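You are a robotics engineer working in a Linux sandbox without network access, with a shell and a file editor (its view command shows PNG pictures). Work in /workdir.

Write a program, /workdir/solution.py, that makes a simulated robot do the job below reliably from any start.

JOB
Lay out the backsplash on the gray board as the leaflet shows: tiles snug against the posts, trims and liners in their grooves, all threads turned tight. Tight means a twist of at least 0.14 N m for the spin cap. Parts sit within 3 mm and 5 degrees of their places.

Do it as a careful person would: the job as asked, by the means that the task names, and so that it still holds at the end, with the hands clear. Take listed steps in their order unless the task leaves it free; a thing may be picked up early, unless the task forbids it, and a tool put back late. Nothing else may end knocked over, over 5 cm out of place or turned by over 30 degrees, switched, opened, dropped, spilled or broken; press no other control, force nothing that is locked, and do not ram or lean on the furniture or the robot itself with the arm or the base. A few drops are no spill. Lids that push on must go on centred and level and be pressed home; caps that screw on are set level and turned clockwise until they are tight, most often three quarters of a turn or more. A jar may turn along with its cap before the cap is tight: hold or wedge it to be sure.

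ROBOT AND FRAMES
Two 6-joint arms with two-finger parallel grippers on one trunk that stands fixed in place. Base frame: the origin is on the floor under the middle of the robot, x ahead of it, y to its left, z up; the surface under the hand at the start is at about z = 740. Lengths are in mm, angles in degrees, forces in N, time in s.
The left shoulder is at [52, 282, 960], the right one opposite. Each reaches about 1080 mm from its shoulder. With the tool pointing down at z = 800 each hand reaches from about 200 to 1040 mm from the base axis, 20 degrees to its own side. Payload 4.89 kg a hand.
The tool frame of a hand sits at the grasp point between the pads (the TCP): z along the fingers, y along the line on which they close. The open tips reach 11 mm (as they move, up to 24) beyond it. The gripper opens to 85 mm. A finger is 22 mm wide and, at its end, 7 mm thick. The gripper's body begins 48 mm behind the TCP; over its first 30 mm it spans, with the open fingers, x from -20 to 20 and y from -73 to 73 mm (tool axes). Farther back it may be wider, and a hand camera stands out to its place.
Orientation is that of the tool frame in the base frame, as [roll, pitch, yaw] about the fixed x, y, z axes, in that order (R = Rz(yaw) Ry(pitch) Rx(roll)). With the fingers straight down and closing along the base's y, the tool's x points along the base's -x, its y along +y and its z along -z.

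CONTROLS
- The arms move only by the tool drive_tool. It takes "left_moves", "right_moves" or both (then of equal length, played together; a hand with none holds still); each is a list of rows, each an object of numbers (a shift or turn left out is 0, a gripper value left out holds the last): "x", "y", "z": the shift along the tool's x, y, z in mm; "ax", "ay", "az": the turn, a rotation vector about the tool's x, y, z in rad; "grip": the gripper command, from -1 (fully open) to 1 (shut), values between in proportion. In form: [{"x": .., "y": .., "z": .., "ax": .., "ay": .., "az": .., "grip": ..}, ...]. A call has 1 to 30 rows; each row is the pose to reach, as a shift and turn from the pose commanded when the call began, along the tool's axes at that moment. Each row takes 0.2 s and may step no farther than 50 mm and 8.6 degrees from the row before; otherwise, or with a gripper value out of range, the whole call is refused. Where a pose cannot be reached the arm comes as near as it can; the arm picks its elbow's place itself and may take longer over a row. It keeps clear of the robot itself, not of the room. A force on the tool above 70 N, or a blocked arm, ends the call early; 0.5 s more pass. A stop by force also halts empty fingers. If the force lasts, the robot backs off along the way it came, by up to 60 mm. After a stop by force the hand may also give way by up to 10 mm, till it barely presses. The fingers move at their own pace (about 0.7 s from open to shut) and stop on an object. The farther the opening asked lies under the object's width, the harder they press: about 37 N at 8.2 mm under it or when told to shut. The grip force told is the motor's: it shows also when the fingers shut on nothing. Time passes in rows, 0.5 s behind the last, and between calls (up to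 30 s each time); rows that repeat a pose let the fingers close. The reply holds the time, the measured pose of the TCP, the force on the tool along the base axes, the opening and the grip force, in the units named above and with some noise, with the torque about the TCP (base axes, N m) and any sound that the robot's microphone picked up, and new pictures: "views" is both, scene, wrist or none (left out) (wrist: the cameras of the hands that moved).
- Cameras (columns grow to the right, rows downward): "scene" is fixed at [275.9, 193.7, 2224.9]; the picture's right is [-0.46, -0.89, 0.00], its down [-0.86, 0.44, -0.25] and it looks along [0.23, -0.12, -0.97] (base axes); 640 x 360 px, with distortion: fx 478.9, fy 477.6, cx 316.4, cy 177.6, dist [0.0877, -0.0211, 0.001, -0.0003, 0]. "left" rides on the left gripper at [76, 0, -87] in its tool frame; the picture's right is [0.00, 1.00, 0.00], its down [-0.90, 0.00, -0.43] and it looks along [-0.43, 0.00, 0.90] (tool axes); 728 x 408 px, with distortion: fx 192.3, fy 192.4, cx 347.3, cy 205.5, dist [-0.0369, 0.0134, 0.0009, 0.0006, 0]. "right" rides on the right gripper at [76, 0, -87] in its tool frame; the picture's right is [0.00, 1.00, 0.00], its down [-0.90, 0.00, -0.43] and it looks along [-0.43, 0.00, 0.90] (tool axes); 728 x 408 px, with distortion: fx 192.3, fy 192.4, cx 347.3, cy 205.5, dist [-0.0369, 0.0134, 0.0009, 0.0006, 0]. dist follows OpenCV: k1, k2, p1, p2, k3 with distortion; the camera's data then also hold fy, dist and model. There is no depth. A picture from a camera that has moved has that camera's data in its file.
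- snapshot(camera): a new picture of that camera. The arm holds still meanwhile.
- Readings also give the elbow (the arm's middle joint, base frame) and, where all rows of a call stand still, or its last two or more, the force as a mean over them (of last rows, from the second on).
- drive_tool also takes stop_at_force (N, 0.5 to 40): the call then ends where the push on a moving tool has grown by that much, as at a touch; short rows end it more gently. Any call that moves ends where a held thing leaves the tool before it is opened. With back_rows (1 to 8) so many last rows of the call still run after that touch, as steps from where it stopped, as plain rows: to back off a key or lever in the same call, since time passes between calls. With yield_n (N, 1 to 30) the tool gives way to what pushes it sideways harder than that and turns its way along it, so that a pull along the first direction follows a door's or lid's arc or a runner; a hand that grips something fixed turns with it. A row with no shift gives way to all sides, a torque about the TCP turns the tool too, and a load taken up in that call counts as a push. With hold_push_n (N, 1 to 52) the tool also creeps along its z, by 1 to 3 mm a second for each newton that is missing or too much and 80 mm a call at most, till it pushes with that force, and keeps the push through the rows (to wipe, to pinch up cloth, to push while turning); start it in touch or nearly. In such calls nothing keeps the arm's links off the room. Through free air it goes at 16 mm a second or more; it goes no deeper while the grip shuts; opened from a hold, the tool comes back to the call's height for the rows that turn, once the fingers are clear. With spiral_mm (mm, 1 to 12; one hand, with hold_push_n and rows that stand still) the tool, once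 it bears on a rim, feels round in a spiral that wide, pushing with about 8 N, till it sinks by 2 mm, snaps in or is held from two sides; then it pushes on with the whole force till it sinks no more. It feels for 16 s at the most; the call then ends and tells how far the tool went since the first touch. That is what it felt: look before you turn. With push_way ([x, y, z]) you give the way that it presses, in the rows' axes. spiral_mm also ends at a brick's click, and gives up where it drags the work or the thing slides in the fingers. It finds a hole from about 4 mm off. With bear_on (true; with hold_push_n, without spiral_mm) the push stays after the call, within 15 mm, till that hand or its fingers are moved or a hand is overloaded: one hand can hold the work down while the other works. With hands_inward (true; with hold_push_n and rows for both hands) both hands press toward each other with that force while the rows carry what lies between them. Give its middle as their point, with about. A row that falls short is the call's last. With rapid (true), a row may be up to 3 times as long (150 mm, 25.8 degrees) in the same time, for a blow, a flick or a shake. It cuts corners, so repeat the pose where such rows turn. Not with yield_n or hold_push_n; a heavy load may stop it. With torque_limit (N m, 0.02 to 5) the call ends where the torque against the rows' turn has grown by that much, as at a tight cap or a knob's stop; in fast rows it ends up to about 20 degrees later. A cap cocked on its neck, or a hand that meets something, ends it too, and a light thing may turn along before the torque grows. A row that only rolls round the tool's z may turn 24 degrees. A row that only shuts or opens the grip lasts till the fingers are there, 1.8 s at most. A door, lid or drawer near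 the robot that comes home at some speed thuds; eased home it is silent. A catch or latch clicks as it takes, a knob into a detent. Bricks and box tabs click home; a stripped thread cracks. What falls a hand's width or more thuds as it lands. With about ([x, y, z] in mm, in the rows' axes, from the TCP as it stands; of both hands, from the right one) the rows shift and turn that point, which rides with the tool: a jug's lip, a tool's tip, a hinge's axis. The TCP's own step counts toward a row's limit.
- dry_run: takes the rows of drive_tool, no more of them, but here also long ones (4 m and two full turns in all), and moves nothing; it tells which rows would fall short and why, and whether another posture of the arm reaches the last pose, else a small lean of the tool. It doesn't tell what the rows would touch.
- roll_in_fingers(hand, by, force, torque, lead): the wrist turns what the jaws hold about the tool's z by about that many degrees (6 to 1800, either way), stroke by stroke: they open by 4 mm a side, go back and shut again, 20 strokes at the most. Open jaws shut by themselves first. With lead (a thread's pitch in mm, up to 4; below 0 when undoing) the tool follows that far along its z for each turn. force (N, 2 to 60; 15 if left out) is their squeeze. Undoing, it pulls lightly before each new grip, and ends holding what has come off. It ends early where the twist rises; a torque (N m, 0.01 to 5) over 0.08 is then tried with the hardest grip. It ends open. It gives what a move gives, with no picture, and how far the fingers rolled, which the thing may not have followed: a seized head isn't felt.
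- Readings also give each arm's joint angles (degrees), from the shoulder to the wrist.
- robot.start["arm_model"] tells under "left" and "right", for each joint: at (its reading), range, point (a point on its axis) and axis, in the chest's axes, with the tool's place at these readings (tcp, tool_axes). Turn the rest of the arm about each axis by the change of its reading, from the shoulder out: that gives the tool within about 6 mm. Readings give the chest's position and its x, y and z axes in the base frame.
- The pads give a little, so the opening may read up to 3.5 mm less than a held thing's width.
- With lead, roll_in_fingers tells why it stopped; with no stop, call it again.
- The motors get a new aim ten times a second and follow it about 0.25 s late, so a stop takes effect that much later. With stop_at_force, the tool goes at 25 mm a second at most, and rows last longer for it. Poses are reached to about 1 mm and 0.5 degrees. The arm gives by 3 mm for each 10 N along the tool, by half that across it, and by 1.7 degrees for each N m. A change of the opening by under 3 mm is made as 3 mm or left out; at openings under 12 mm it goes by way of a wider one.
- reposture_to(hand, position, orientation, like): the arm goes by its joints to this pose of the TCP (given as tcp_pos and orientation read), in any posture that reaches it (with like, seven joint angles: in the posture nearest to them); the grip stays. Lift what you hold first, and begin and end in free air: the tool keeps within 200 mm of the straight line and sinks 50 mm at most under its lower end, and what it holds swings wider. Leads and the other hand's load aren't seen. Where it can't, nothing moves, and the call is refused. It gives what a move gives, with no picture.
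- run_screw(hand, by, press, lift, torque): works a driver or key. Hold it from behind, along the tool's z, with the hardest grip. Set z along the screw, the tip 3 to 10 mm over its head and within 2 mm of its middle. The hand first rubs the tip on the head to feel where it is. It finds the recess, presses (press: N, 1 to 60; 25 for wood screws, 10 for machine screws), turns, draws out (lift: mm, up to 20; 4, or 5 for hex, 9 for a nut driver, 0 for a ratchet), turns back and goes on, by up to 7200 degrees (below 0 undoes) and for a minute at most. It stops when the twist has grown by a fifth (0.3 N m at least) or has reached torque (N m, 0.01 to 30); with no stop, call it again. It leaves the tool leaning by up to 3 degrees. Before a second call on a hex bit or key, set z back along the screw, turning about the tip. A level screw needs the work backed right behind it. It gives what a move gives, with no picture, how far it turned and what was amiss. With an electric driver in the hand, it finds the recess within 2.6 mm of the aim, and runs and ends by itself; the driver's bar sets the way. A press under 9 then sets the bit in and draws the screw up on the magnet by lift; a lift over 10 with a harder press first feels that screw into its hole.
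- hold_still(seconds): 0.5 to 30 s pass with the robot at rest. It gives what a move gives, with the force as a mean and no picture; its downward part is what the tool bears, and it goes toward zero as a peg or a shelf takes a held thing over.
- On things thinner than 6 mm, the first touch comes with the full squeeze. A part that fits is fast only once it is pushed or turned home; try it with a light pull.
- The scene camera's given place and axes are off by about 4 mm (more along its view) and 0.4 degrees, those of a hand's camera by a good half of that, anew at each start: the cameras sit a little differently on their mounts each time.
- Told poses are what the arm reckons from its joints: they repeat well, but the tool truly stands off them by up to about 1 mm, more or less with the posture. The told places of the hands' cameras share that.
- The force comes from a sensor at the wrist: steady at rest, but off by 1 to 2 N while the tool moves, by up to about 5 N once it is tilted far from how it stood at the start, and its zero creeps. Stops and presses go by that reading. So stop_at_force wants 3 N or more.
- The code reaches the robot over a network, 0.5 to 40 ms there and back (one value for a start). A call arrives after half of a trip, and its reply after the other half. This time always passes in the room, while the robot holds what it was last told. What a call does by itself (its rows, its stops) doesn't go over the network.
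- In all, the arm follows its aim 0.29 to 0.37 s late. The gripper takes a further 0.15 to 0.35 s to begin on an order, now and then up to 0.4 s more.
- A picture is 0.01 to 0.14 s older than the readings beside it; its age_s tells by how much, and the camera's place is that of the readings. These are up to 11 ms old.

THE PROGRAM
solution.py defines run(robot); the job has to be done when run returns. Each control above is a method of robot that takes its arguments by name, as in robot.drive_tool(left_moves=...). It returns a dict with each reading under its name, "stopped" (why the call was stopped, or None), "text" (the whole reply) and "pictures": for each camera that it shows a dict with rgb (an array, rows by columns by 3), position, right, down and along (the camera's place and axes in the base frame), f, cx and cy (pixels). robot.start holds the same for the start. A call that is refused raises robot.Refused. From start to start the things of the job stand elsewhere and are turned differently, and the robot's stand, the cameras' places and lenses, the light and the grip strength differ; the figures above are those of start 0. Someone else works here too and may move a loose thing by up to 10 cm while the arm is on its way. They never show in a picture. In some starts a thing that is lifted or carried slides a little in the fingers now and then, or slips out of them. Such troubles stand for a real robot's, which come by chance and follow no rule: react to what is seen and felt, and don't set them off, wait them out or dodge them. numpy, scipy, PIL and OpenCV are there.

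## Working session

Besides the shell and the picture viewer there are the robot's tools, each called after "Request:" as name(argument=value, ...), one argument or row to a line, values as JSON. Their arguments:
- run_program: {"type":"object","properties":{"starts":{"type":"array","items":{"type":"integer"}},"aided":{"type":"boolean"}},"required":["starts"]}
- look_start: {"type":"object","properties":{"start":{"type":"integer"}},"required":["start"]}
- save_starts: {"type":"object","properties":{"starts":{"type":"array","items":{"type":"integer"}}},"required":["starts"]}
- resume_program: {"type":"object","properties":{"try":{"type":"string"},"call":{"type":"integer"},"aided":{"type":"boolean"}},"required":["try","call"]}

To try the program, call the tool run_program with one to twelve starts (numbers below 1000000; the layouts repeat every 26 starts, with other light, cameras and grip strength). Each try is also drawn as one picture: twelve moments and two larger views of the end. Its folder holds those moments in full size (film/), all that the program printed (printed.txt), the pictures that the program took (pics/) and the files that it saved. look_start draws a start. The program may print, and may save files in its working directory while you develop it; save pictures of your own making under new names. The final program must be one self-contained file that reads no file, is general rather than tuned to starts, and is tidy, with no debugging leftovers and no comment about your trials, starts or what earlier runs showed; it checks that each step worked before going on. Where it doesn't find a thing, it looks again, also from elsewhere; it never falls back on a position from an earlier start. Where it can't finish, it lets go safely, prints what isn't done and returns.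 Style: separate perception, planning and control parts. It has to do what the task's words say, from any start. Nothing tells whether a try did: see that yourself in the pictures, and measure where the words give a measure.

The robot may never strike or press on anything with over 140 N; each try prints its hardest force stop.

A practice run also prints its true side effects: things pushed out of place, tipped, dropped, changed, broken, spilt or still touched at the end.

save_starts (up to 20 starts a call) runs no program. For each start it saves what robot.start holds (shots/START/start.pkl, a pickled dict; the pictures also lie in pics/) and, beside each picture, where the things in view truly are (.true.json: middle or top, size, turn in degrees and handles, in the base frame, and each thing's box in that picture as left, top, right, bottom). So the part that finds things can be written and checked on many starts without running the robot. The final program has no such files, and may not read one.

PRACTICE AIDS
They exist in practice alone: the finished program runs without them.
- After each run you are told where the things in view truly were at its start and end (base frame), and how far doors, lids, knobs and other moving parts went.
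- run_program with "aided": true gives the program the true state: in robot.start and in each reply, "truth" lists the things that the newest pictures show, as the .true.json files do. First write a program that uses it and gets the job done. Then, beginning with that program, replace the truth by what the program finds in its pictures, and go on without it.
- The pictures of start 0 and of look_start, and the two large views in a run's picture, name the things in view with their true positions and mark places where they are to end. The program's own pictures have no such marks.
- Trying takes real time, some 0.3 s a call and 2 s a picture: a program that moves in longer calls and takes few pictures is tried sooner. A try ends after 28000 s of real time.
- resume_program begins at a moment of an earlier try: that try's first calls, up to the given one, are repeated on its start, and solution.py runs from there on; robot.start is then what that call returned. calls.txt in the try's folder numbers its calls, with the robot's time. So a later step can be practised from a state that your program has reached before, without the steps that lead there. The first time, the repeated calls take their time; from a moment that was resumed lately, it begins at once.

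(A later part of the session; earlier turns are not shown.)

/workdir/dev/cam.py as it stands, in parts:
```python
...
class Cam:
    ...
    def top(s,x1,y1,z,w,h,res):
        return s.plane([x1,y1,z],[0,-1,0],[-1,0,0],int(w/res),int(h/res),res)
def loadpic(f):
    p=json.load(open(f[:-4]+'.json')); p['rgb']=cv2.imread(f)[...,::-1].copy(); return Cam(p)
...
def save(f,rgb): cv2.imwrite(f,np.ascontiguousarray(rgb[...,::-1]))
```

View /workdir/tmp/t0.png

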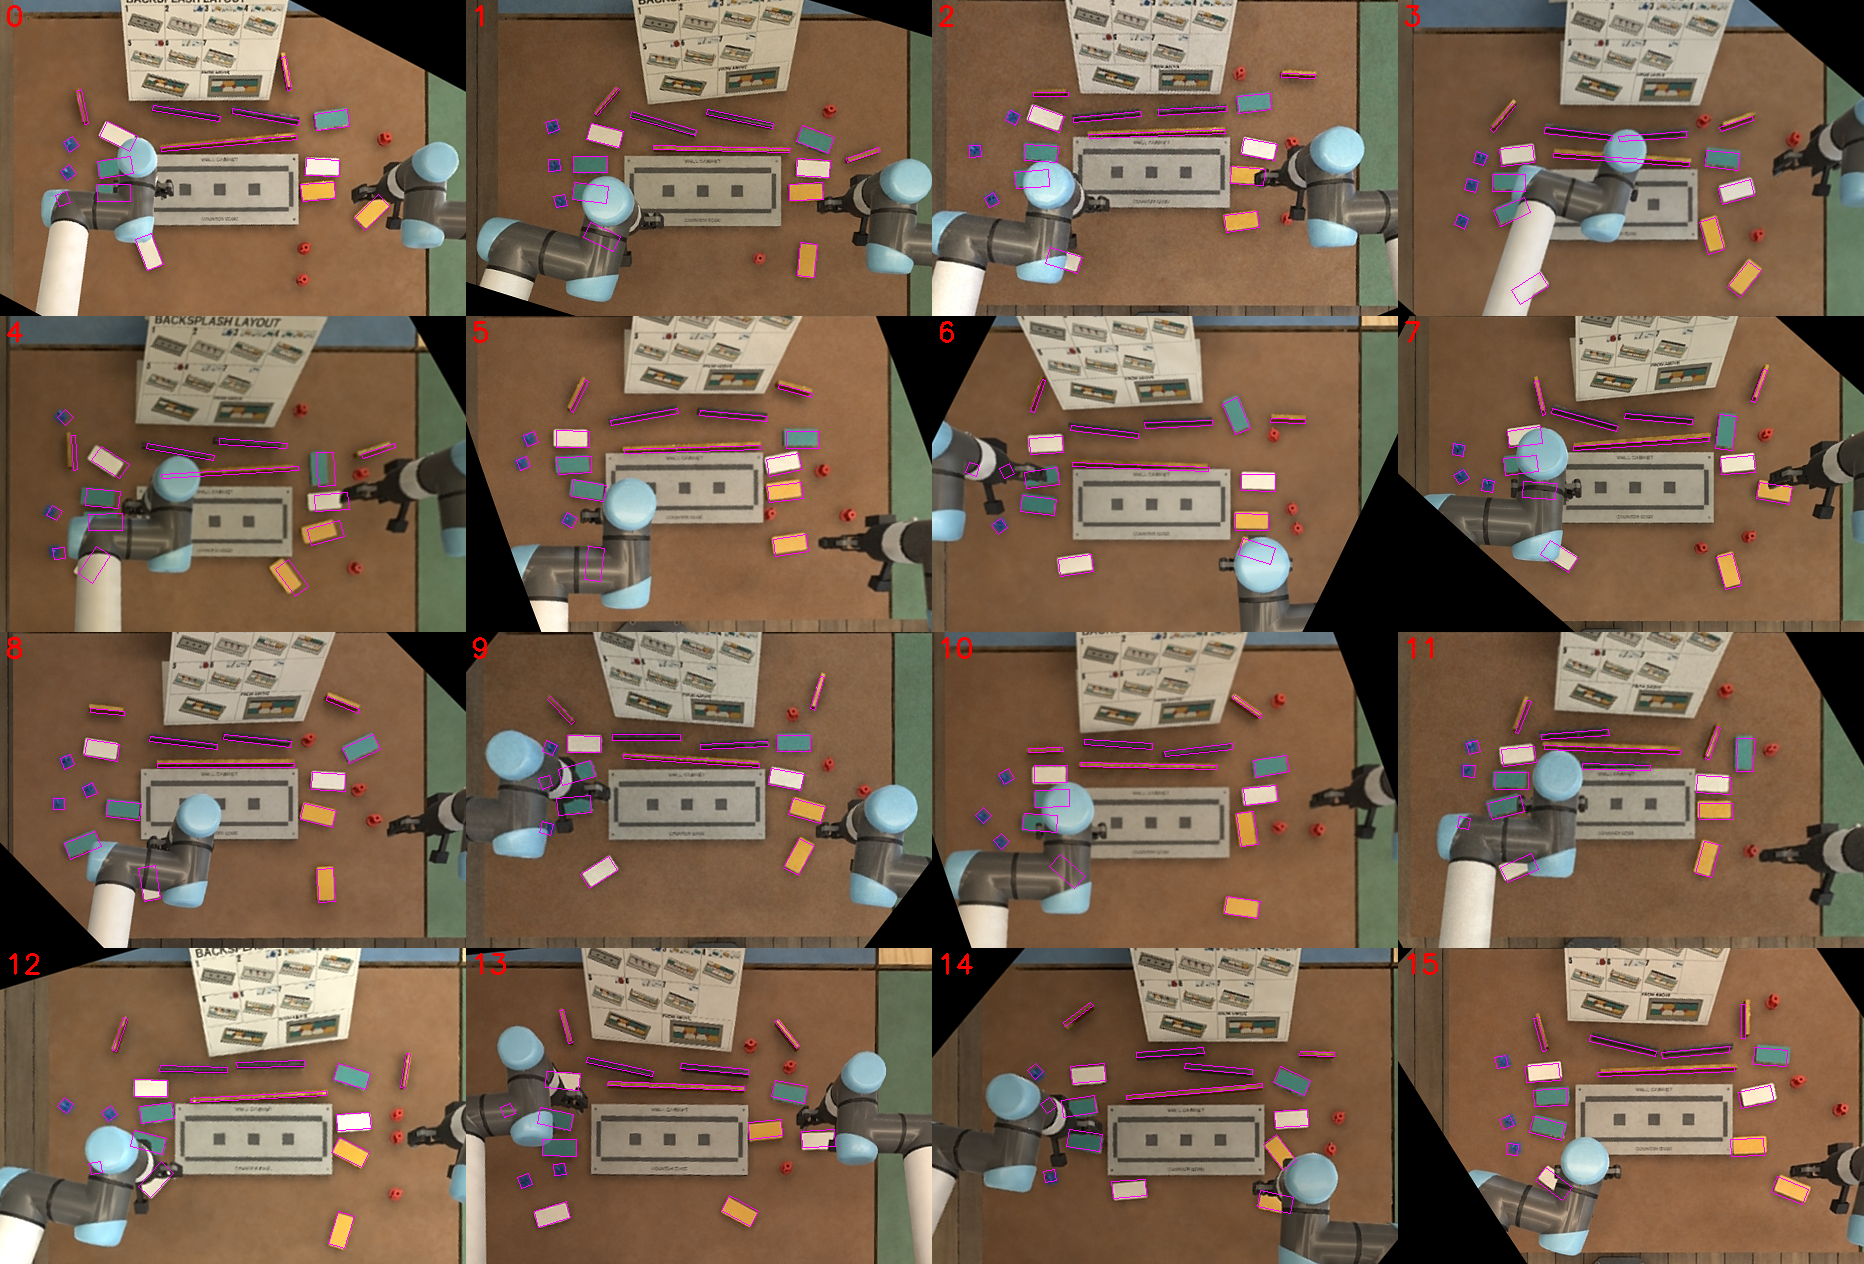

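View /workdir/tmp/t16.png

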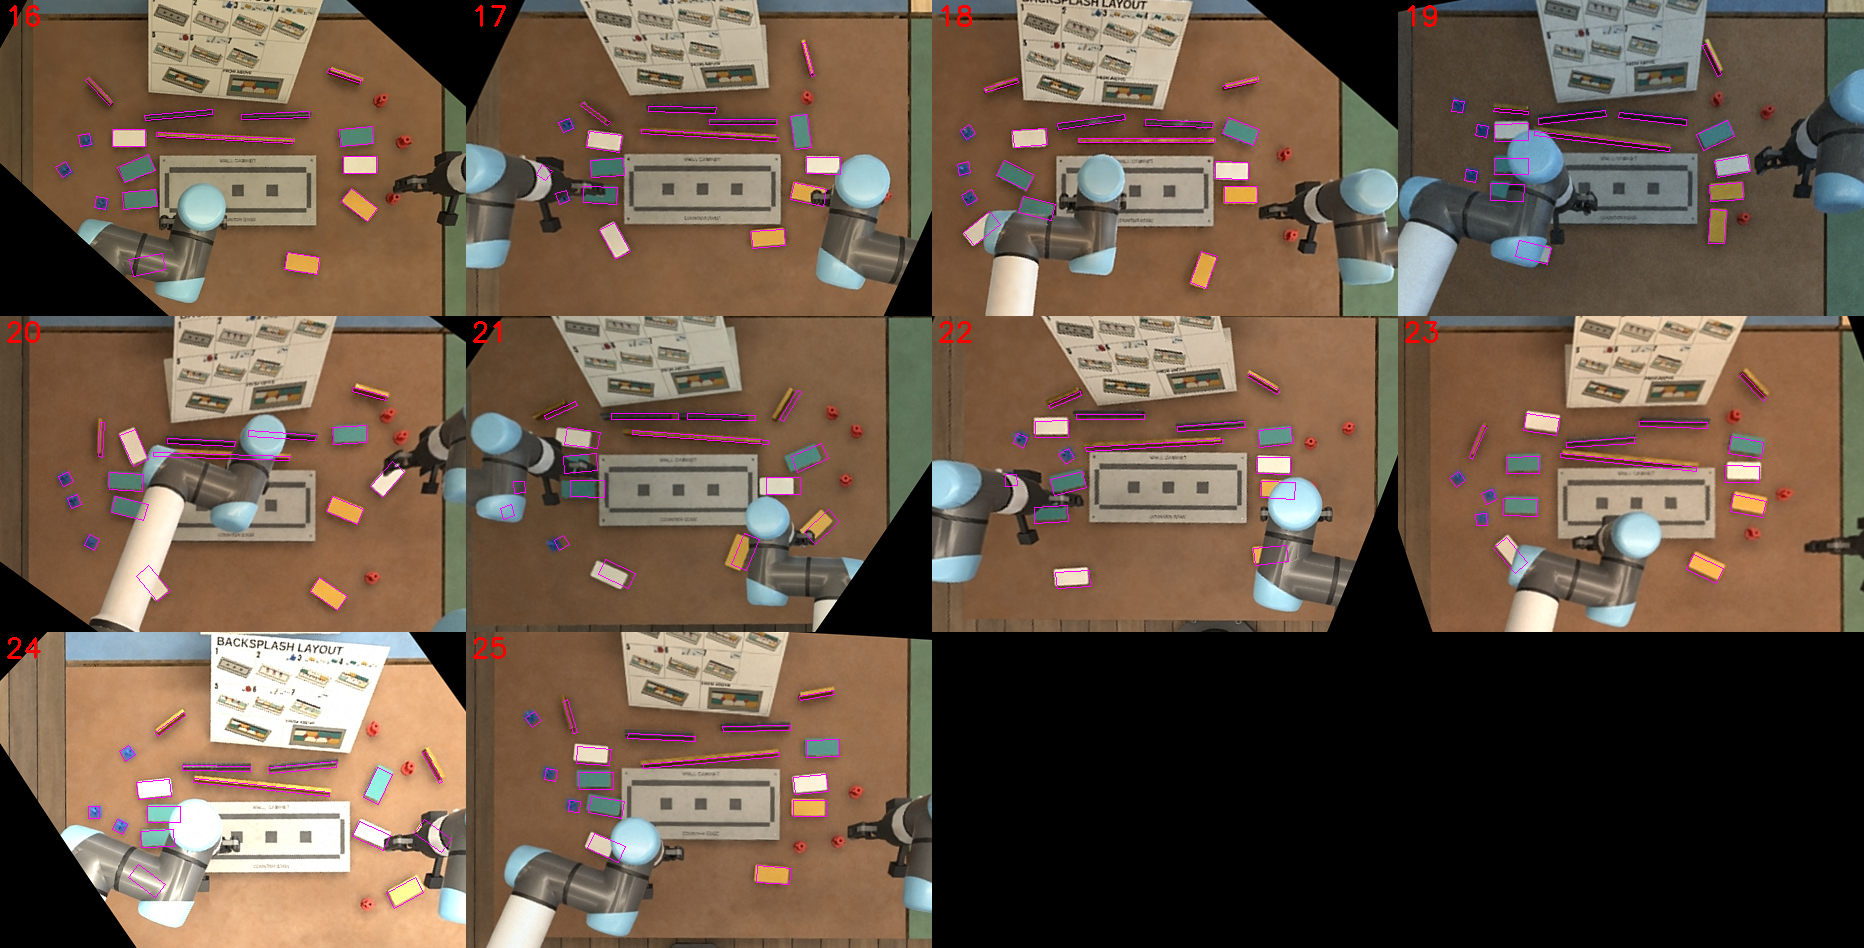

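```bash
cd /workdir; python3 - <<'E'
import sys; sys.path.insert(0,'dev')
from cam import *
P='runs/003_start0/pics/'
c=[loadpic(P+f'{i:03d}_left.png') for i in(5,7)]
ims=[k.top(800,290,754,500,250,0.3) for k in c]
for im in ims:
    for y in range(-200,300,50):
        cv2.putText(im,str(y),(int((290-y)/.3),20),0,.5,(255,0,0)); cv2.line(im,(int((290-y)/.3),0),(int((290-y)/.3),30),(255,0,0))
    for x in range(550,800,25):
        cv2.putText(im,str(x),(0,int((800-x)/.3)),0,.5,(255,0,0)); cv2.line(im,(0,int((800-x)/.3)),(40,int((800-x)/.3)),(255,0,0))
save('tmp/a.png',np.vstack(ims))
E
```

```text
(no output)
```

View /workdir/tmp/a.png

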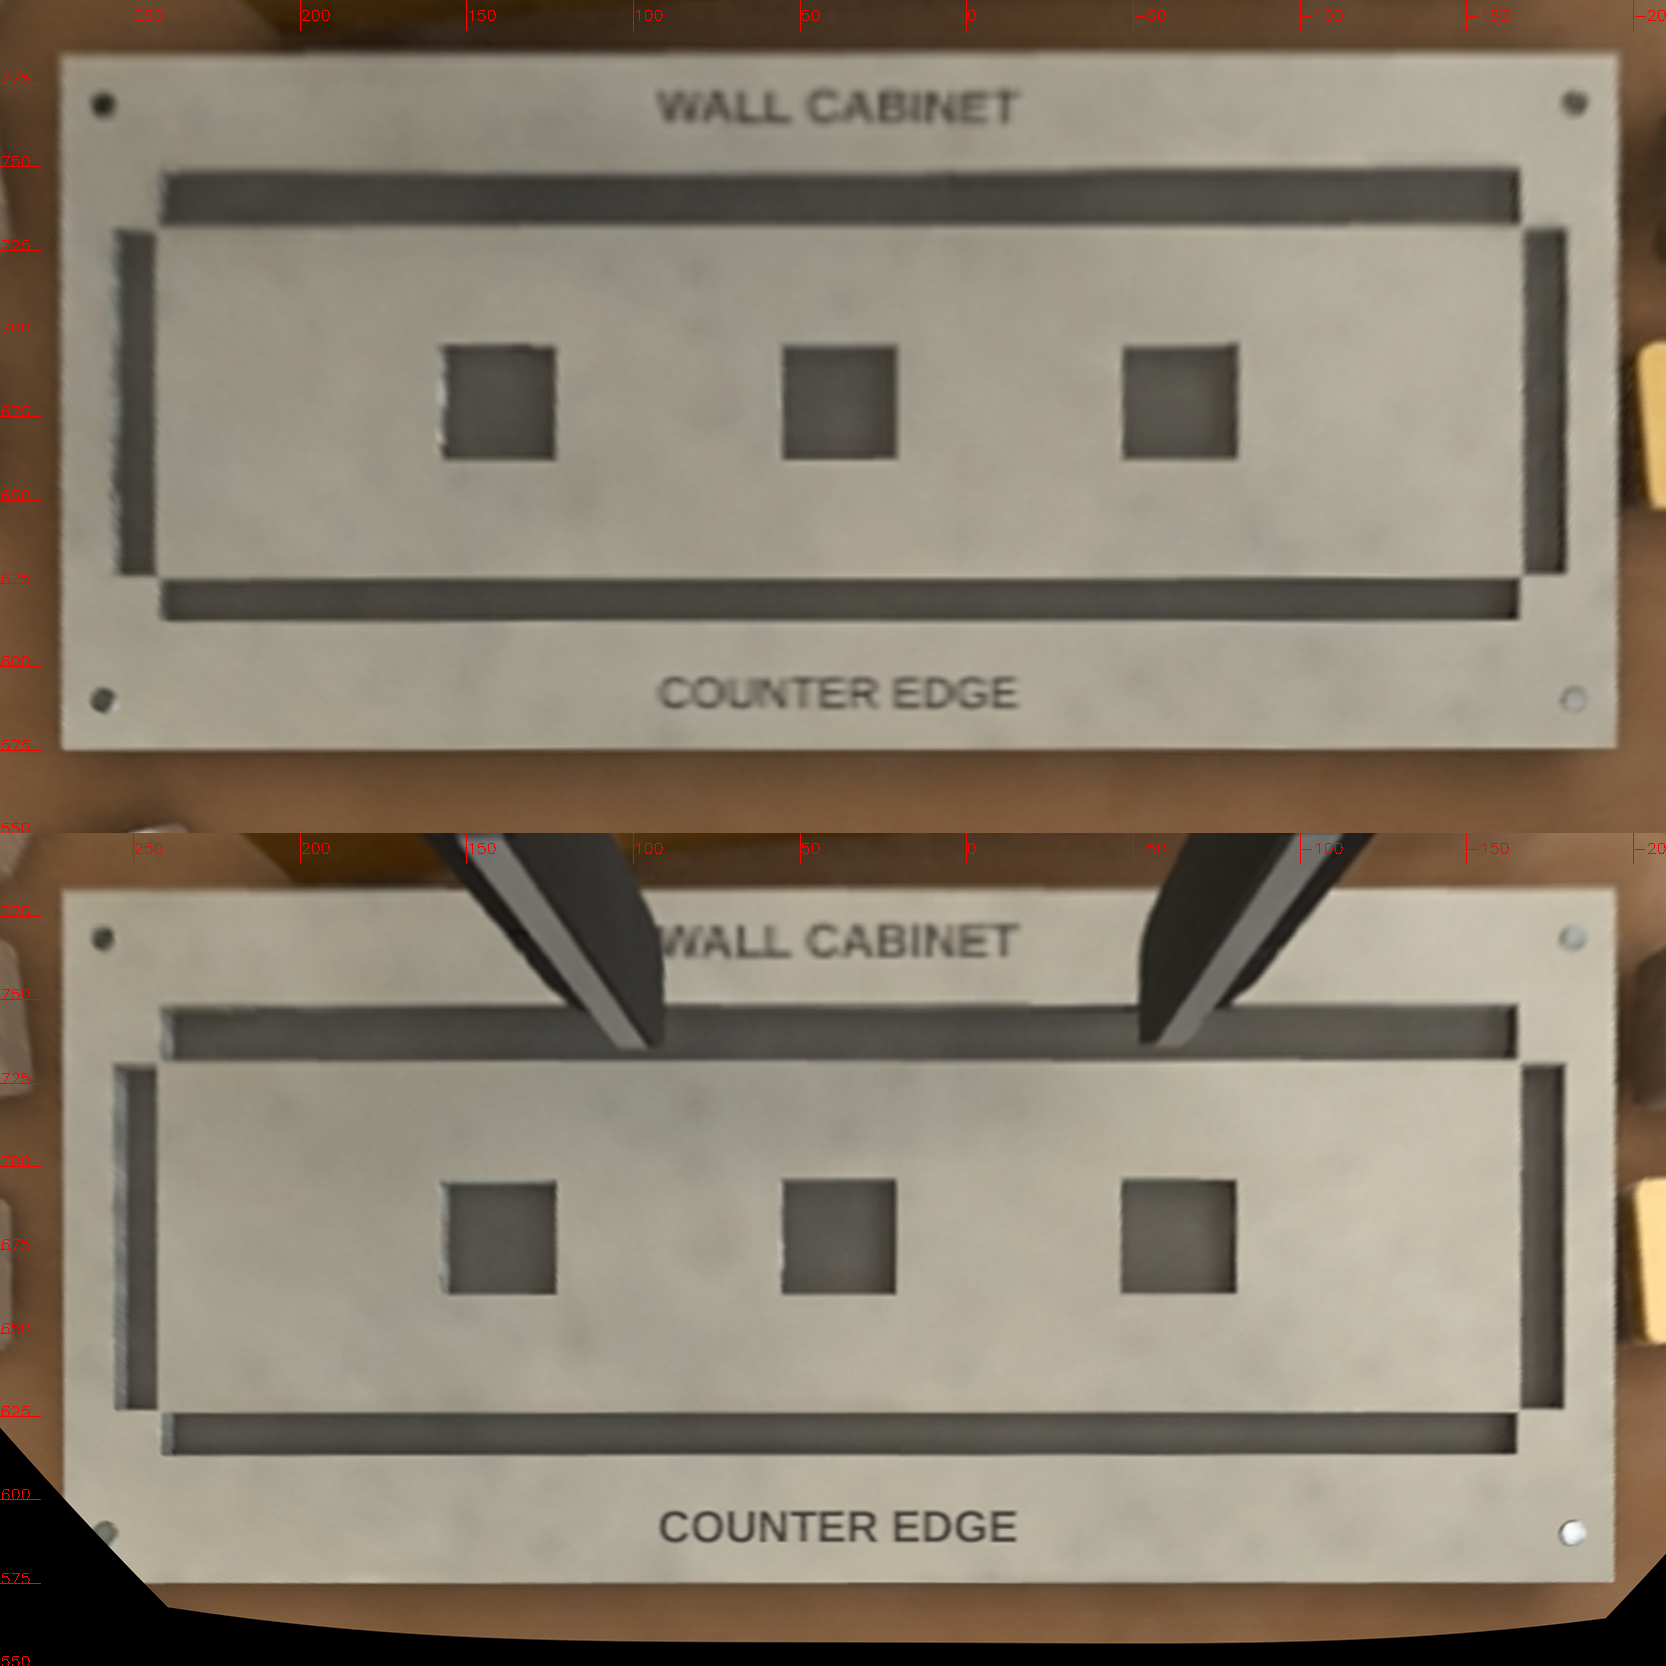

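```bash
cd /workdir; cat > dev/base.py <<'E'
import numpy as np, cv2, pickle
from scipy.spatial.transform import Rotation as Rot
np.set_printoptions(precision=2,suppress=True,linewidth=200)
def rpy(o): return Rot.from_euler('xyz',o,degrees=True).as_matrix()
DOWN=np.diag([-1.,1,-1])
def Rz(a): return Rot.from_euler('z',a,degrees=True).as_matrix()
def Ry(a): return Rot.from_euler('y',a,degrees=True).as_matrix()
def Rx(a): return Rot.from_euler('x',a,degrees=True).as_matrix()
def G(w): return float(np.clip(1-2*w/85,-1,1))
class B:
    def __init__(s,robot):
        s.r=robot; s.last=dict(robot.start); s.n=0
        s.cmd={h:s.pose(h) for h in('left','right')}
    def pose(s,h): return np.array(s.last[h+'_tcp_pos']),rpy(s.last[h+'_orientation'])
    def upd(s,r):
        s.last.update(r); return r
    def rep(s,h,tag):
        r=s.last;p,R=s.pose(h);pc,Rc=s.cmd[h]
        print(tag,h[0],p,'err',p-pc,np.degrees(Rot.from_matrix(R@Rc.T).as_rotvec()),'F',r[h+'_wrist_force'],'T',r[h+'_wrist_torque'],'gap',r[h+'_finger_gap'],r[h+'_grip_force'],r['stopped'] or '',r['time_s'])
    def move(s,h,p,R=None,step=45,grip=None,hold=1,tag='mv',**kw):
        p0,R0=s.cmd[h]; p=np.array(p,float)
        if R is None: R=R0
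        d=R0.T@(p-p0); rv=Rot.from_matrix(R0.T@R).as_rotvec()
        n=int(max(1,np.ceil(np.linalg.norm(d)/step),np.ceil(np.degrees(np.linalg.norm(rv))/8)))
        rows=[]
        for i in list(range(1,n+1))+[n]*hold:
            t=i/n
            row=dict(zip(('x','y','z','ax','ay','az'),map(float,np.r_[d*t,rv*t])))
            if grip is not None: row['grip']=grip
            rows.append(row)
        r=s.upd(s.r.drive_tool(**{h+'_moves':rows[:30]},**kw))
        t=min(1,30/n); s.cmd[h]=(p0+R0@d*t,R0@Rot.from_rotvec(rv*t).as_matrix())
        if t<1 and not r['stopped']: return s.move(h,p,R,step,grip,hold,tag,**kw)
        if r['stopped']: s.cmd[h]=s.pose(h)
        s.rep(h,tag)
        return r
    def rel(s,h,d,**kw): return s.move(h,s.cmd[h][0]+d,**kw)
    def grip(s,h,w): return s.rel(h,[0,0,0],grip=G(w),hold=0,tag=f'grip{w}')
    def snap(s,c,name=None):
        r=s.upd(s.r.snapshot(camera=c)); p=r['pictures'][c]
        s.n+=1
        pickle.dump(r,open(f'snap_{name or s.n}.pkl','wb'))
        return p
E
cat dev/base.py > solution.py; cat >> solution.py <<'E'
def run(robot):
    b=B(robot)
    b.move('right',[560,-420,1000],DOWN)
    h='left'
    b.move(h,[680,90,850],DOWN)
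    for i in range(2): b.rel(h,[0,0,0],tag='still')
    for i in range(5): b.rel(h,[0.3,0,0],tag='+x',hold=0)
    for i in range(5): b.rel(h,[-0.3,0,0],tag='-x',hold=0)
    for i in range(4): b.rel(h,[0,0.3,0],tag='+y',hold=0)
    for i in range(4): b.rel(h,[0,-0.3,0],tag='-y',hold=0)
    for i in range(3): b.rel(h,[0,0,-10],tag='-z',hold=0)
    for i in range(3): b.rel(h,[0,0,10],tag='+z',hold=0)
    def touch(x,y,z,tag):
        b.move(h,[x,y,z+12],DOWN)
        r=b.move(h,[x,y,z-14],step=1.0,stop_at_force=4,tag=tag)
        b.rel(h,[0,0,0],hold=2,tag='  rest')
        b.rel(h,[0,0,25],tag='  up')
        return r
    for w,z in((85,765),(60,772),(48,775),(22,778),(10,778),(0,778)):
        b.grip(h,w); r=touch(712,88,z,f'board{w}')
    print(r['text'])
    touch(679,38,775,'pocket')
    b.move(h,[741,38,810],Rz(90)@DOWN)
    b.move(h,[741,38,786]); b.move(h,[741,38,760],step=1.0,stop_at_force=4,tag='groove');b.rel(h,[0,0,0],hold=2,tag='  rest');b.rel(h,[0,0,40],tag='  up')
    b.move(h,[530,88,810],DOWN)
    touch(530,88,764,'table')
    b.grip(h,85)
    for h in('left','right'):
        k=0
        for yaw,z,dy,tilt in((0,900,0,0),(0,830,60,0),(90,830,-60,0),(90,920,-60,0),(-90,920,60,0),(-90,830,60,0),(0,850,-60,20)):
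            b.move(h,[690,38+dy,z],Rz(yaw)@Ry(tilt)@DOWN); b.snap(h,f'{h}{k}'); k+=1
        b.move(h,[560,420 if h=='left' else -420,1000],DOWN)
E
```

```text
(no output)
```

Request:
run_program(
  starts=[0],
)

```text
start 0: the program ran to its end; ended at 154 s after 103 calls; force stops 0; side effects: none; picture: runs/005_start0/film.png
truly, at the start (base frame, mm): leveling post middle [655.0, 512.0, 758.0], turned -70.0 degrees; leveling post middle [734.0, 496.0, 758.0], turned 127.0 degrees; leveling post middle [819.0, 488.0, 758.0], turned -54.0 degrees; teal glazed tile middle [672.0, 360.0, 746.0], turned -90.0 degrees; white glazed tile middle [748.0, -267.0, 746.0], turned 88.0 degrees; white glazed tile middle [496.0, 253.0, 746.0], turned 21.0 degrees; yellow glazed tile middle [676.0, -253.0, 746.0], turned -85.0 degrees; white glazed tile middle [842.0, 346.0, 746.0], turned 64.0 degrees; yellow glazed tile middle [614.0, -415.0, 746.0], turned 134.0 degrees; teal glazed tile middle [749.0, 355.0, 746.0], turned -82.0 degrees; teal glazed tile middle [891.0, -295.0, 746.0], turned -82.0 degrees; brass edge trim middle [822.0, 14.0, 752.0], turned -85.0 degrees; pencil liner middle [911.0, 141.0, 752.0], turned -99.0 degrees; short end trim middle [930.0, 453.0, 752.0], turned -168.0 degrees; pencil liner middle [901.0, -96.0, 752.0], turned -100.0 degrees; short end trim middle [1031.0, -158.0, 752.0], turned 11.0 degrees
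truly, at the end (base frame, mm): leveling post middle [819.0, 488.0, 758.0], turned -54.0 degrees; teal glazed tile middle [672.0, 360.0, 746.0], turned -90.0 degrees; white glazed tile middle [748.0, -267.0, 746.0], turned 88.0 degrees; white glazed tile middle [496.0, 253.0, 746.0], turned 21.0 degrees; yellow glazed tile middle [676.0, -253.0, 746.0], turned -85.0 degrees; white glazed tile middle [842.0, 346.0, 746.0], turned 64.0 degrees; yellow glazed tile middle [614.0, -415.0, 746.0], turned 134.0 degrees; teal glazed tile middle [749.0, 355.0, 746.0], turned -82.0 degrees; teal glazed tile middle [891.0, -295.0, 746.0], turned -82.0 degrees; brass edge trim middle [822.0, 14.0, 752.0], turned -85.0 degrees; pencil liner middle [911.0, 141.0, 752.0], turned -99.0 degrees; short end trim middle [930.0, 453.0, 752.0], turned -168.0 degrees; pencil liner middle [901.0, -96.0, 752.0], turned -100.0 degrees; short end trim middle [1031.0, -158.0, 752.0], turned 11.0 degrees; spin cap middle [410.0, -208.0, 753.0], turned 94.0 degrees; spin cap middle [831.0, -455.0, 753.0], turned 49.0 degrees
and): the force on the tool changed by as much as was asked; the commanded pose now lies on the row's line, as far along as the tool got 105.2
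  rest l [529.7  87.4 764.2] err [0. 0. 0.] [ 0.  -0.1 -0. ] F [0.2, 0.7, 0.5] T [-0.09, 0.03, 0.0] gap 0.0 26.9  106.5
  up l [529.4  87.2 788.9] err [-0.3 -0.2 -0.3] [ 0.  -0.1 -0. ] F [-0.2, 0.1, 0.3] T [-0.02, -0.02, -0.01] gap 0.0 27.0  107.6
grip85 l [529.3  87.2 789. ] err [-0.4 -0.2 -0.2] [ 0.  -0.1 -0. ] F [-0.1, 0.4, 0.2] T [-0.06, -0.02, -0.01] gap 85.2 0.1  109.3
mv l [690.2  36.8 899.4] err [ 0.2 -1.2 -0.6] [ 0.3 -0.  -0.2] F [-0.6, 0.1, -0.1] T [-0.02, -0.09, -0.01] gap 85.2 0.1  111.5
mv l [689.7  97.2 829.9] err [-0.3 -0.8 -0.1] [ 0.4 -0.1 -0.2] F [1.0, -0.2, -0.1] T [0.03, 0.15, 0.01] gap 85.2 0.1  113.0
mv l [689.6 -23.3 828.7] err [-0.4 -1.3 -1.3] [ 0.4 -0.1 -0.4] F [0.7, 1.0, -0.4] T [-0.12, 0.12, 0.0] gap 85.2 0.0  116.3
mv l [689.6 -22.9 919.4] err [-0.4 -0.9 -0.6] [ 0.4 -0.1 -0.4] F [0.5, 0.8, 0.2] T [-0.13, 0.08, -0.03] gap 85.2 0.0  117.8
mv l [689.9  97.  920. ] err [-0.1 -1.   0. ] [ 0.2 -0.2 -0. ] F [0.2, -0.1, 0.6] T [0.01, 0.02, 0.0] gap 85.2 0.1  123.3
mv l [689.8  96.8 829.5] err [-0.2 -1.2 -0.5] [ 0.2 -0.2 -0. ] F [0.4, 0.9, 0.3] T [-0.12, 0.07, 0.0] gap 85.2 0.0  124.8
mv l [689.2 -23.  849.9] err [-0.8 -1.  -0.1] [ 0.19 -0.   -0.27] F [1.5, -0.4, 0.4] T [0.07, 0.2, -0.04] gap 85.2 0.1  128.1
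mv l [ 560.8  418.7 1001.1] err [ 0.8 -1.3  1.1] [ 0.3  0.1 -0.1] F [0.8, -0.1, -0.1] T [0.02, 0.11, 0.0] gap 85.2 0.0  131.2
mv r [689.   39.  899.7] err [-1.   1.  -0.3] [-0.   0.1  0.1] F [-0.1, -0.1, 0.7] T [-0.03, -0.02, -0.02] gap 85.2 0.0  134.3
mv r [688.8  99.  830.1] err [-1.2  1.   0.1] [-0.   0.1  0.1] F [0.3, 0.1, 0.8] T [-0.04, 0.03, -0.02] gap 85.2 0.1  135.8
mv r [689.2 -21.3 830.1] err [-0.8  0.7  0.1] [0.1 0.  0.3] F [0.2, 0.6, 0.5] T [-0.09, 0.02, -0.02] gap 85.2 0.1  139.2
mv r [689. -21. 920.] err [-1.  1.  0.] [0.1 0.  0.2] F [0.1, 0.2, 0.0] T [-0.07, 0.0, -0.01] gap 85.2 0.0  140.5
mv r [689.3  98.7 920.1] err [-0.7  0.7  0.1] [-0.1 -0.   0.2] F [0.3, -0.1, 0.3] T [0.0, 0.02, 0.0] gap 85.2 0.2  146.0
mv r [689.   98.4 829.5] err [-1.   0.4 -0.5] [-0.1 -0.   0.3] F [0.3, 0.1, 0.8] T [-0.04, 0.05, -0.01] gap 85.2 0.0  147.3
mv r [689.  -21.8 849.9] err [-1.   0.2 -0.1] [-0.09  0.1   0.03] F [-0.2, 0.4, 1.6] T [-0.07, -0.1, 0.02] gap 85.2 0.1  150.6
mv r [ 559.3 -419.7  999.9] err [-0.7  0.3 -0.1] [-0.   0.2  0. ] F [0.3, 0.6, 0.4] T [-0.11, 0.04, -0.01] gap 85.2 0.0  153.5
```

```bash
cd /workdir; head -98 runs/005_start0/printed.txt | grep -v "^right_\|^chest\|  up" | sed 's/the force on the tool changed.*got/STOP/' | cut -c1-175
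```

```text
mv r [ 559.6 -419.8 1000.1] err [-0.4  0.2  0.1] [0.1 0.  0.1] F [0.1, 0.3, 0.3] T [-0.05, 0.03, -0.01] gap 85.2 0.1  1.5
mv l [680.2  89.3 850.3] err [ 0.2 -0.7  0.3] [-0. -0. -0.] F [0.7, -0.3, -0.1] T [0.03, 0.1, -0.01] gap 85.2 0.1  3.4
still l [680.2  89.6 850.5] err [ 0.2 -0.4  0.5] [-0.1 -0.1 -0. ] F [0.4, 0.4, 0.2] T [-0.08, 0.06, -0.01] gap 85.2 0.1  4.5
still l [680.2  89.5 850.4] err [ 0.2 -0.5  0.4] [-0.1 -0.1 -0. ] F [0.4, 0.0, -0.1] T [-0.02, 0.06, -0.01] gap 85.2 0.0  5.6
+x l [680.2  89.6 850.5] err [-0.1 -0.4  0.5] [-0.1 -0.1 -0. ] F [0.8, 0.2, 0.4] T [-0.04, 0.12, -0.01] gap 85.2 0.1  6.5
+x l [680.6  90.5 850.4] err [0.  0.5 0.4] [-0.1 -0.1 -0. ] F [0.1, 0.1, -0.8] T [-0.02, 0.01, 0.0] gap 85.2 0.1  7.4
+x l [681.3  90.  850.2] err [ 0.4 -0.   0.2] [-0.1 -0.1 -0. ] F [-0.2, -0.2, 0.2] T [0.02, -0.03, -0.01] gap 85.2 0.1  8.3
+x l [681.4  90.  850.3] err [ 0.2 -0.   0.3] [-0.1 -0.1 -0. ] F [-0.1, 0.3, -0.3] T [-0.06, -0.01, -0.01] gap 85.2 0.0  9.2
+x l [681.4  90.  850.3] err [-0.1 -0.   0.3] [-0.1 -0.1 -0. ] F [-0.2, 0.1, 0.0] T [-0.02, -0.02, -0.01] gap 85.2 0.0  10.1
-x l [681.4  90.  850.3] err [ 0.2 -0.   0.3] [-0.1 -0.1 -0. ] F [-0.4, -0.3, -0.2] T [0.04, -0.06, -0.01] gap 85.2 0.1  10.9
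-x l [681.4  90.  850.3] err [ 0.5 -0.   0.3] [-0.1 -0.1 -0. ] F [-0.4, 0.1, -0.1] T [-0.03, -0.05, -0.01] gap 85.2 0.0  11.8
-x l [681.4  90.  850.3] err [ 0.8 -0.   0.3] [-0.1 -0.1 -0. ] F [-0.1, 0.0, 0.0] T [-0.01, -0.01, -0.01] gap 85.2 0.0  12.7
-x l [680.7  90.4 850.5] err [0.4 0.4 0.5] [-0.1 -0.1 -0. ] F [0.8, 0.3, -0.4] T [-0.04, 0.11, 0.0] gap 85.2 0.1  13.6
-x l [680.7  90.4 850.4] err [0.7 0.4 0.4] [-0.1 -0.1 -0. ] F [0.4, 0.5, -0.5] T [-0.08, 0.06, -0.01] gap 85.2 0.2  14.5
+y l [680.7  90.4 850.4] err [0.7 0.1 0.4] [-0.1 -0.1 -0. ] F [0.7, 0.2, -0.4] T [-0.04, 0.1, -0.01] gap 85.2 0.0  15.4
+y l [680.7  90.4 850.4] err [ 0.7 -0.2  0.4] [-0.1 -0.1 -0. ] F [0.7, 0.1, -0.7] T [-0.02, 0.1, -0.01] gap 85.2 0.0  16.3
+y l [680.7  90.4 850.4] err [ 0.7 -0.5  0.4] [-0.1 -0.1 -0. ] F [0.5, 0.2, -0.4] T [-0.05, 0.07, -0.01] gap 85.2 0.1  17.2
+y l [680.7  90.4 850.4] err [ 0.7 -0.8  0.4] [-0.1 -0.1 -0. ] F [0.6, 0.3, -0.3] T [-0.05, 0.09, -0.01] gap 85.2 0.0  18.1
-y l [680.7  90.4 850.4] err [ 0.7 -0.5  0.4] [-0.1 -0.1 -0. ] F [0.5, 0.1, -0.6] T [-0.03, 0.08, -0.01] gap 85.2 0.0  19.0
-y l [680.7  90.4 850.4] err [ 0.7 -0.2  0.4] [-0.1 -0.1 -0. ] F [0.4, 0.3, -0.2] T [-0.04, 0.06, -0.01] gap 85.2 0.0  19.9
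-y l [680.7  90.4 850.4] err [0.7 0.1 0.4] [-0.1 -0.1 -0. ] F [0.8, -0.4, 0.1] T [0.05, 0.12, -0.01] gap 85.2 0.0  20.7
-y l [680.7  90.4 850.4] err [0.7 0.4 0.4] [-0.1 -0.1 -0. ] F [0.9, 0.5, -0.4] T [-0.08, 0.13, -0.01] gap 85.2 0.1  21.6
-z l [680.3  89.7 840.6] err [ 0.3 -0.3  0.6] [-0.1  0.  -0. ] F [0.5, -0.3, -0.5] T [0.03, 0.09, 0.0] gap 85.2 0.0  22.5
-z l [680.4  89.9 830.4] err [ 0.4 -0.1  0.4] [-0.1  0.  -0. ] F [-0.6, 0.2, 0.0] T [-0.03, -0.09, 0.0] gap 85.2 0.1  23.4
-z l [680.3  89.7 820. ] err [ 0.3 -0.3  0. ] [-0.1  0.  -0. ] F [0.5, 0.2, 0.5] T [-0.03, 0.07, 0.0] gap 85.2 0.0  24.3
+z l [680.4  89.8 829.9] err [ 0.4 -0.2 -0.1] [-0.1 -0.1 -0. ] F [0.6, 0.7, -0.9] T [-0.12, 0.09, -0.01] gap 85.2 0.0  25.2
+z l [680.5  89.6 840.1] err [ 0.5 -0.4  0.1] [-0.1 -0.1 -0. ] F [-0.1, -0.7, -0.2] T [0.1, 0.0, -0.01] gap 85.2 0.1  26.1
+z l [680.4  89.6 849.8] err [ 0.4 -0.4 -0.2] [-0.1 -0.1 -0. ] F [0.2, -0.1, -0.8] T [0.01, 0.03, -0.02] gap 85.2 0.0  27.0
grip85 l [680.4  89.7 849.7] err [ 0.4 -0.3 -0.3] [-0.1 -0.1 -0. ] F [0.0, -0.4, -0.8] T [0.06, 0.01, -0.01] gap 85.2 0.1  27.9
mv l [712.6  88.2 777.1] err [0.6 0.2 0.1] [-0.1  0.  -0. ] F [0.1, -0.3, 0.1] T [0.04, 0.02, 0.01] gap 85.2 0.1  29.2
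board85 l [712.6  87.9 763.2] err [0. 0. 0.] [0. 0. 0.] F [-0.2, -0.3, 0.1] T [0.04, -0.01, 0.0] gap 85.2 0.2 stopped in row 19 (left hand): STOP 33.4
  rest l [712.6  87.9 763.2] err [0. 0. 0.] [-0.  -0.1 -0. ] F [0.1, 0.2, -0.8] T [-0.01, 0.01, 0.0] gap 85.2 0.2  34.7
grip60 l [712.2  88.1 788.2] err [-0.4  0.2  0. ] [-0.  -0.1 -0. ] F [0.5, 0.5, -0.1] T [-0.08, 0.08, -0.01] gap 60.5 0.0  37.1
mv l [711.3  88.5 784.2] err [-0.7  0.5  0.2] [-0.1 -0.1 -0. ] F [-0.3, -0.5, -0.1] T [0.06, -0.04, 0.0] gap 60.5 0.1  38.2
board60 l [711.7  88.1 771.2] err [0. 0. 0.] [0. 0. 0.] F [0.1, 0.2, 1.4] T [-0.01, 0.02, -0.01] gap 60.5 0.1 stopped in row 16 (left hand): STOP 42.0
  rest l [711.7  88.  771.2] err [ 0.  -0.1  0. ] [-0.  -0.1 -0. ] F [-0.3, 0.1, 0.2] T [0.0, -0.03, -0.01] gap 60.5 0.1  43.3
grip48 l [711.4  88.3 796.2] err [-0.3  0.2  0. ] [-0.  -0.1 -0. ] F [0.1, 0.2, 0.4] T [-0.04, 0.03, -0.02] gap 48.5 0.0  45.7
mv l [711.6  88.2 786.9] err [-0.4  0.2 -0.1] [-0.1 -0.1 -0. ] F [0.4, 0.1, -0.6] T [-0.02, 0.05, 0.0] gap 48.5 0.1  46.8
board48 l [712.   88.1 773.6] err [0. 0. 0.] [0. 0. 0.] F [0.2, 0.2, 0.0] T [-0.02, 0.04, -0.01] gap 48.5 0.6 stopped in row 16 (left hand): STOP 50.5
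  rest l [712.   88.1 773.6] err [0. 0. 0.] [0. 0. 0.] F [0.2, 0.2, -0.3] T [-0.04, 0.05, 0.0] gap 48.5 0.1  51.7
grip22 l [712.   88.2 798.9] err [0.  0.1 0.3] [0. 0. 0.] F [0.4, 0.0, -0.6] T [0.0, 0.06, -0.01] gap 22.5 0.0  54.3
mv l [712.   87.8 789.6] err [ 0.  -0.2 -0.4] [ 0.4  0.1 -0. ] F [0.0, 0.2, -0.4] T [-0.04, 0.01, 0.0] gap 22.5 0.0  55.4
board22 l [711.9  88.  776.5] err [0. 0. 0.] [0. 0. 0.] F [0.3, 0.7, 0.8] T [-0.09, 0.04, 0.01] gap 22.5 0.1 stopped in row 17 (left hand): STOP 59.4
  rest l [711.8  88.  776.6] err [-0.1  0.   0.1] [ 0.1  0.  -0. ] F [0.4, 0.9, 0.7] T [-0.12, 0.04, 0.02] gap 22.5 0.1  60.7
grip10 l [711.6  87.8 801.7] err [-0.3 -0.2  0.2] [ 0.1  0.  -0. ] F [0.6, -0.1, -0.1] T [0.01, 0.09, -0.02] gap 10.5 0.1  63.1
mv l [711.7  87.9 789.8] err [-0.3 -0.1 -0.2] [ 0.4  0.1 -0. ] F [0.7, 0.1, -0.1] T [-0.03, 0.09, 0.01] gap 10.5 0.0  64.2
board10 l [711.7  88.  776.8] err [0. 0. 0.] [0. 0. 0.] F [0.3, 0.0, 1.0] T [0.04, 0.05, 0.01] gap 10.5 0.1 stopped in row 17 (left hand): STOP 68.1
  rest l [711.6  87.9 776.8] err [-0.1 -0.1  0. ] [ 0.1 -0.  -0. ] F [0.2, 0.4, 0.1] T [-0.04, 0.04, 0.01] gap 10.5 0.1  69.4
grip0 l [711.7  87.9 801.5] err [ 0.  -0.1 -0.3] [-0.4  0.1  0. ] F [0.4, 0.5, -0.2] T [-0.08, 0.06, 0.0] gap 0.0 26.7  71.8
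mv l [711.7  87.8 789.7] err [-0.3 -0.2 -0.3] [-0.3 -0.2 -0. ] F [-0.2, -0.3, 0.6] T [0.03, -0.02, 0.01] gap 0.0 26.8  72.9
board0 l [712.3  87.6 776.3] err [0. 0. 0.] [0. 0. 0.] F [-0.2, 0.0, 0.9] T [-0.01, -0.05, 0.01] gap 0.0 26.2 stopped in row 18 (left hand): STOP 76.9
  rest l [712.3  87.6 776.3] err [0. 0. 0.] [0. 0. 0.] F [-0.3, -0.4, 0.0] T [0.07, -0.05, 0.01] gap 0.0 26.7  78.2
time_s: 76.9
left_tcp_pos: [712.3, 87.6, 776.3]
left_orientation: [-179.7, 0.2, -180.0]
left_wrist_force: [-0.2, 0.0, 0.9]
left_wrist_torque: [-0.01, -0.05, 0.01]
left_finger_gap: 0.0
left_grip_force: 26.2
left_joint angles: [16.4, 46.1, 0.0, 81.1, 127.4, 89.7, 16.4]
left_elbow: [352.0, 327.0, 1255.0]
left joints allow a turn about the tool's z of: [190.0, -150.0]
stopped in row 18 (left hand): STOP
mv l [679.3  38.8 786.9] err [ 0.3  0.8 -0.1] [ 0.   0.2 -0. ] F [0.3, 0.2, 0.3] T [-0.03, 0.05, 0.0] gap 0.0 26.7  80.6
pocket l [679.6  38.4 773.2] err [0. 0. 0.] [0. 0. 0.] F [0.6, -0.1, 0.8] T [-0.01, 0.06, 0.0] gap 0.0 26.7 stopped in row 18 (left hand): STOP 84.8
  rest l [679.6  38.4 773.2] err [0. 0. 0.] [0. 0. 0.] F [0.7, 0.0, -0.1] T [0.0, 0.1, 0.0] gap 0.0 26.4  86.0
mv l [740.4  38.  809.4] err [-0.6  0.  -0.6] [ 0.1  0.1 -0.2] F [-0.6, 0.2, -0.2] T [-0.03, -0.08, 0.01] gap 0.0 26.1  90.4
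mv l [740.8  37.8 785.8] err [-0.2 -0.2 -0.2] [ 0.1  0.1 -0.2] F [0.3, 0.6, -0.6] T [-0.09, 0.04, 0.0] gap 0.0 26.5  91.5
groove l [740.8  38.1 773. ] err [0. 0. 0.] [0. 0. 0.] F [0.3, 0.6, 1.2] T [-0.09, 0.05, 0.01] gap 0.0 26.5 stopped in row 16 (left hand): STOP 95.2
  rest l [740.8  38.1 773. ] err [0. 0. 0.] [0. 0. 0.] F [0.4, 0.5, 0.8] T [-0.08, 0.05, 0.01] gap 0.0 26.3  96.5
mv l [529.6  87.1 809.3] err [-0.4 -0.9 -0.7] [-0.3 -0.3  0.2] F [0.0, 0.5, 0.3] T [-0.08, 0.0, 0.0] gap 0.0 26.7  100.9
mv l [529.3  87.3 775.3] err [-0.7 -0.7 -0.7] [-0.3 -0.2  0.3] F [0.1, -0.1, 0.0] T [0.01, 0.01, 0.01] gap 0.0 26.6  102.0
table l [529.7  87.4 764.2] err [0. 0. 0.] [0. 0. 0.] F [0.5, 1.2, 0.4] T [-0.17, 0.07, 0.01] gap 0.0 26.9 stopped in row 13 (left hand): STOP 105.2
  rest l [529.7  87.4 764.2] err [0. 0. 0.] [ 0.  -0.1 -0. ] F [0.2, 0.7, 0.5] T [-0.09, 0.03, 0.0] gap 0.0 26.9  106.5
grip85 l [529.3  87.2 789. ] err [-0.4 -0.2 -0.2] [ 0.  -0.1 -0. ] F [-0.1, 0.4, 0.2] T [-0.06, -0.02, -0.01] gap 85.2 0.1  109.3
mv l [690.2  36.8 899.4] err [ 0.2 -1.2 -0.6] [ 0.3 -0.  -0.2] F [-0.6, 0.1, -0.1] T [-0.02, -0.09, -0.01] gap 85.2 0.1  111.5
mv l [689.7  97.2 829.9] err [-0.3 -0.8 -0.1] [ 0.4 -0.1 -0.2] F [1.0, -0.2, -0.1] T [0.03, 0.15, 0.01] gap 85.2 0.1  113.0
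mv l [689.6 -23.3 828.7] err [-0.4 -1.3 -1.3] [ 0.4 -0.1 -0.4] F [0.7, 1.0, -0.4] T [-0.12, 0.12, 0.0] gap 85.2 0.0  116.3
mv l [689.6 -22.9 919.4] err [-0.4 -0.9 -0.6] [ 0.4 -0.1 -0.4] F [0.5, 0.8, 0.2] T [-0.13, 0.08, -0.03] gap 85.2 0.0  117.8
```

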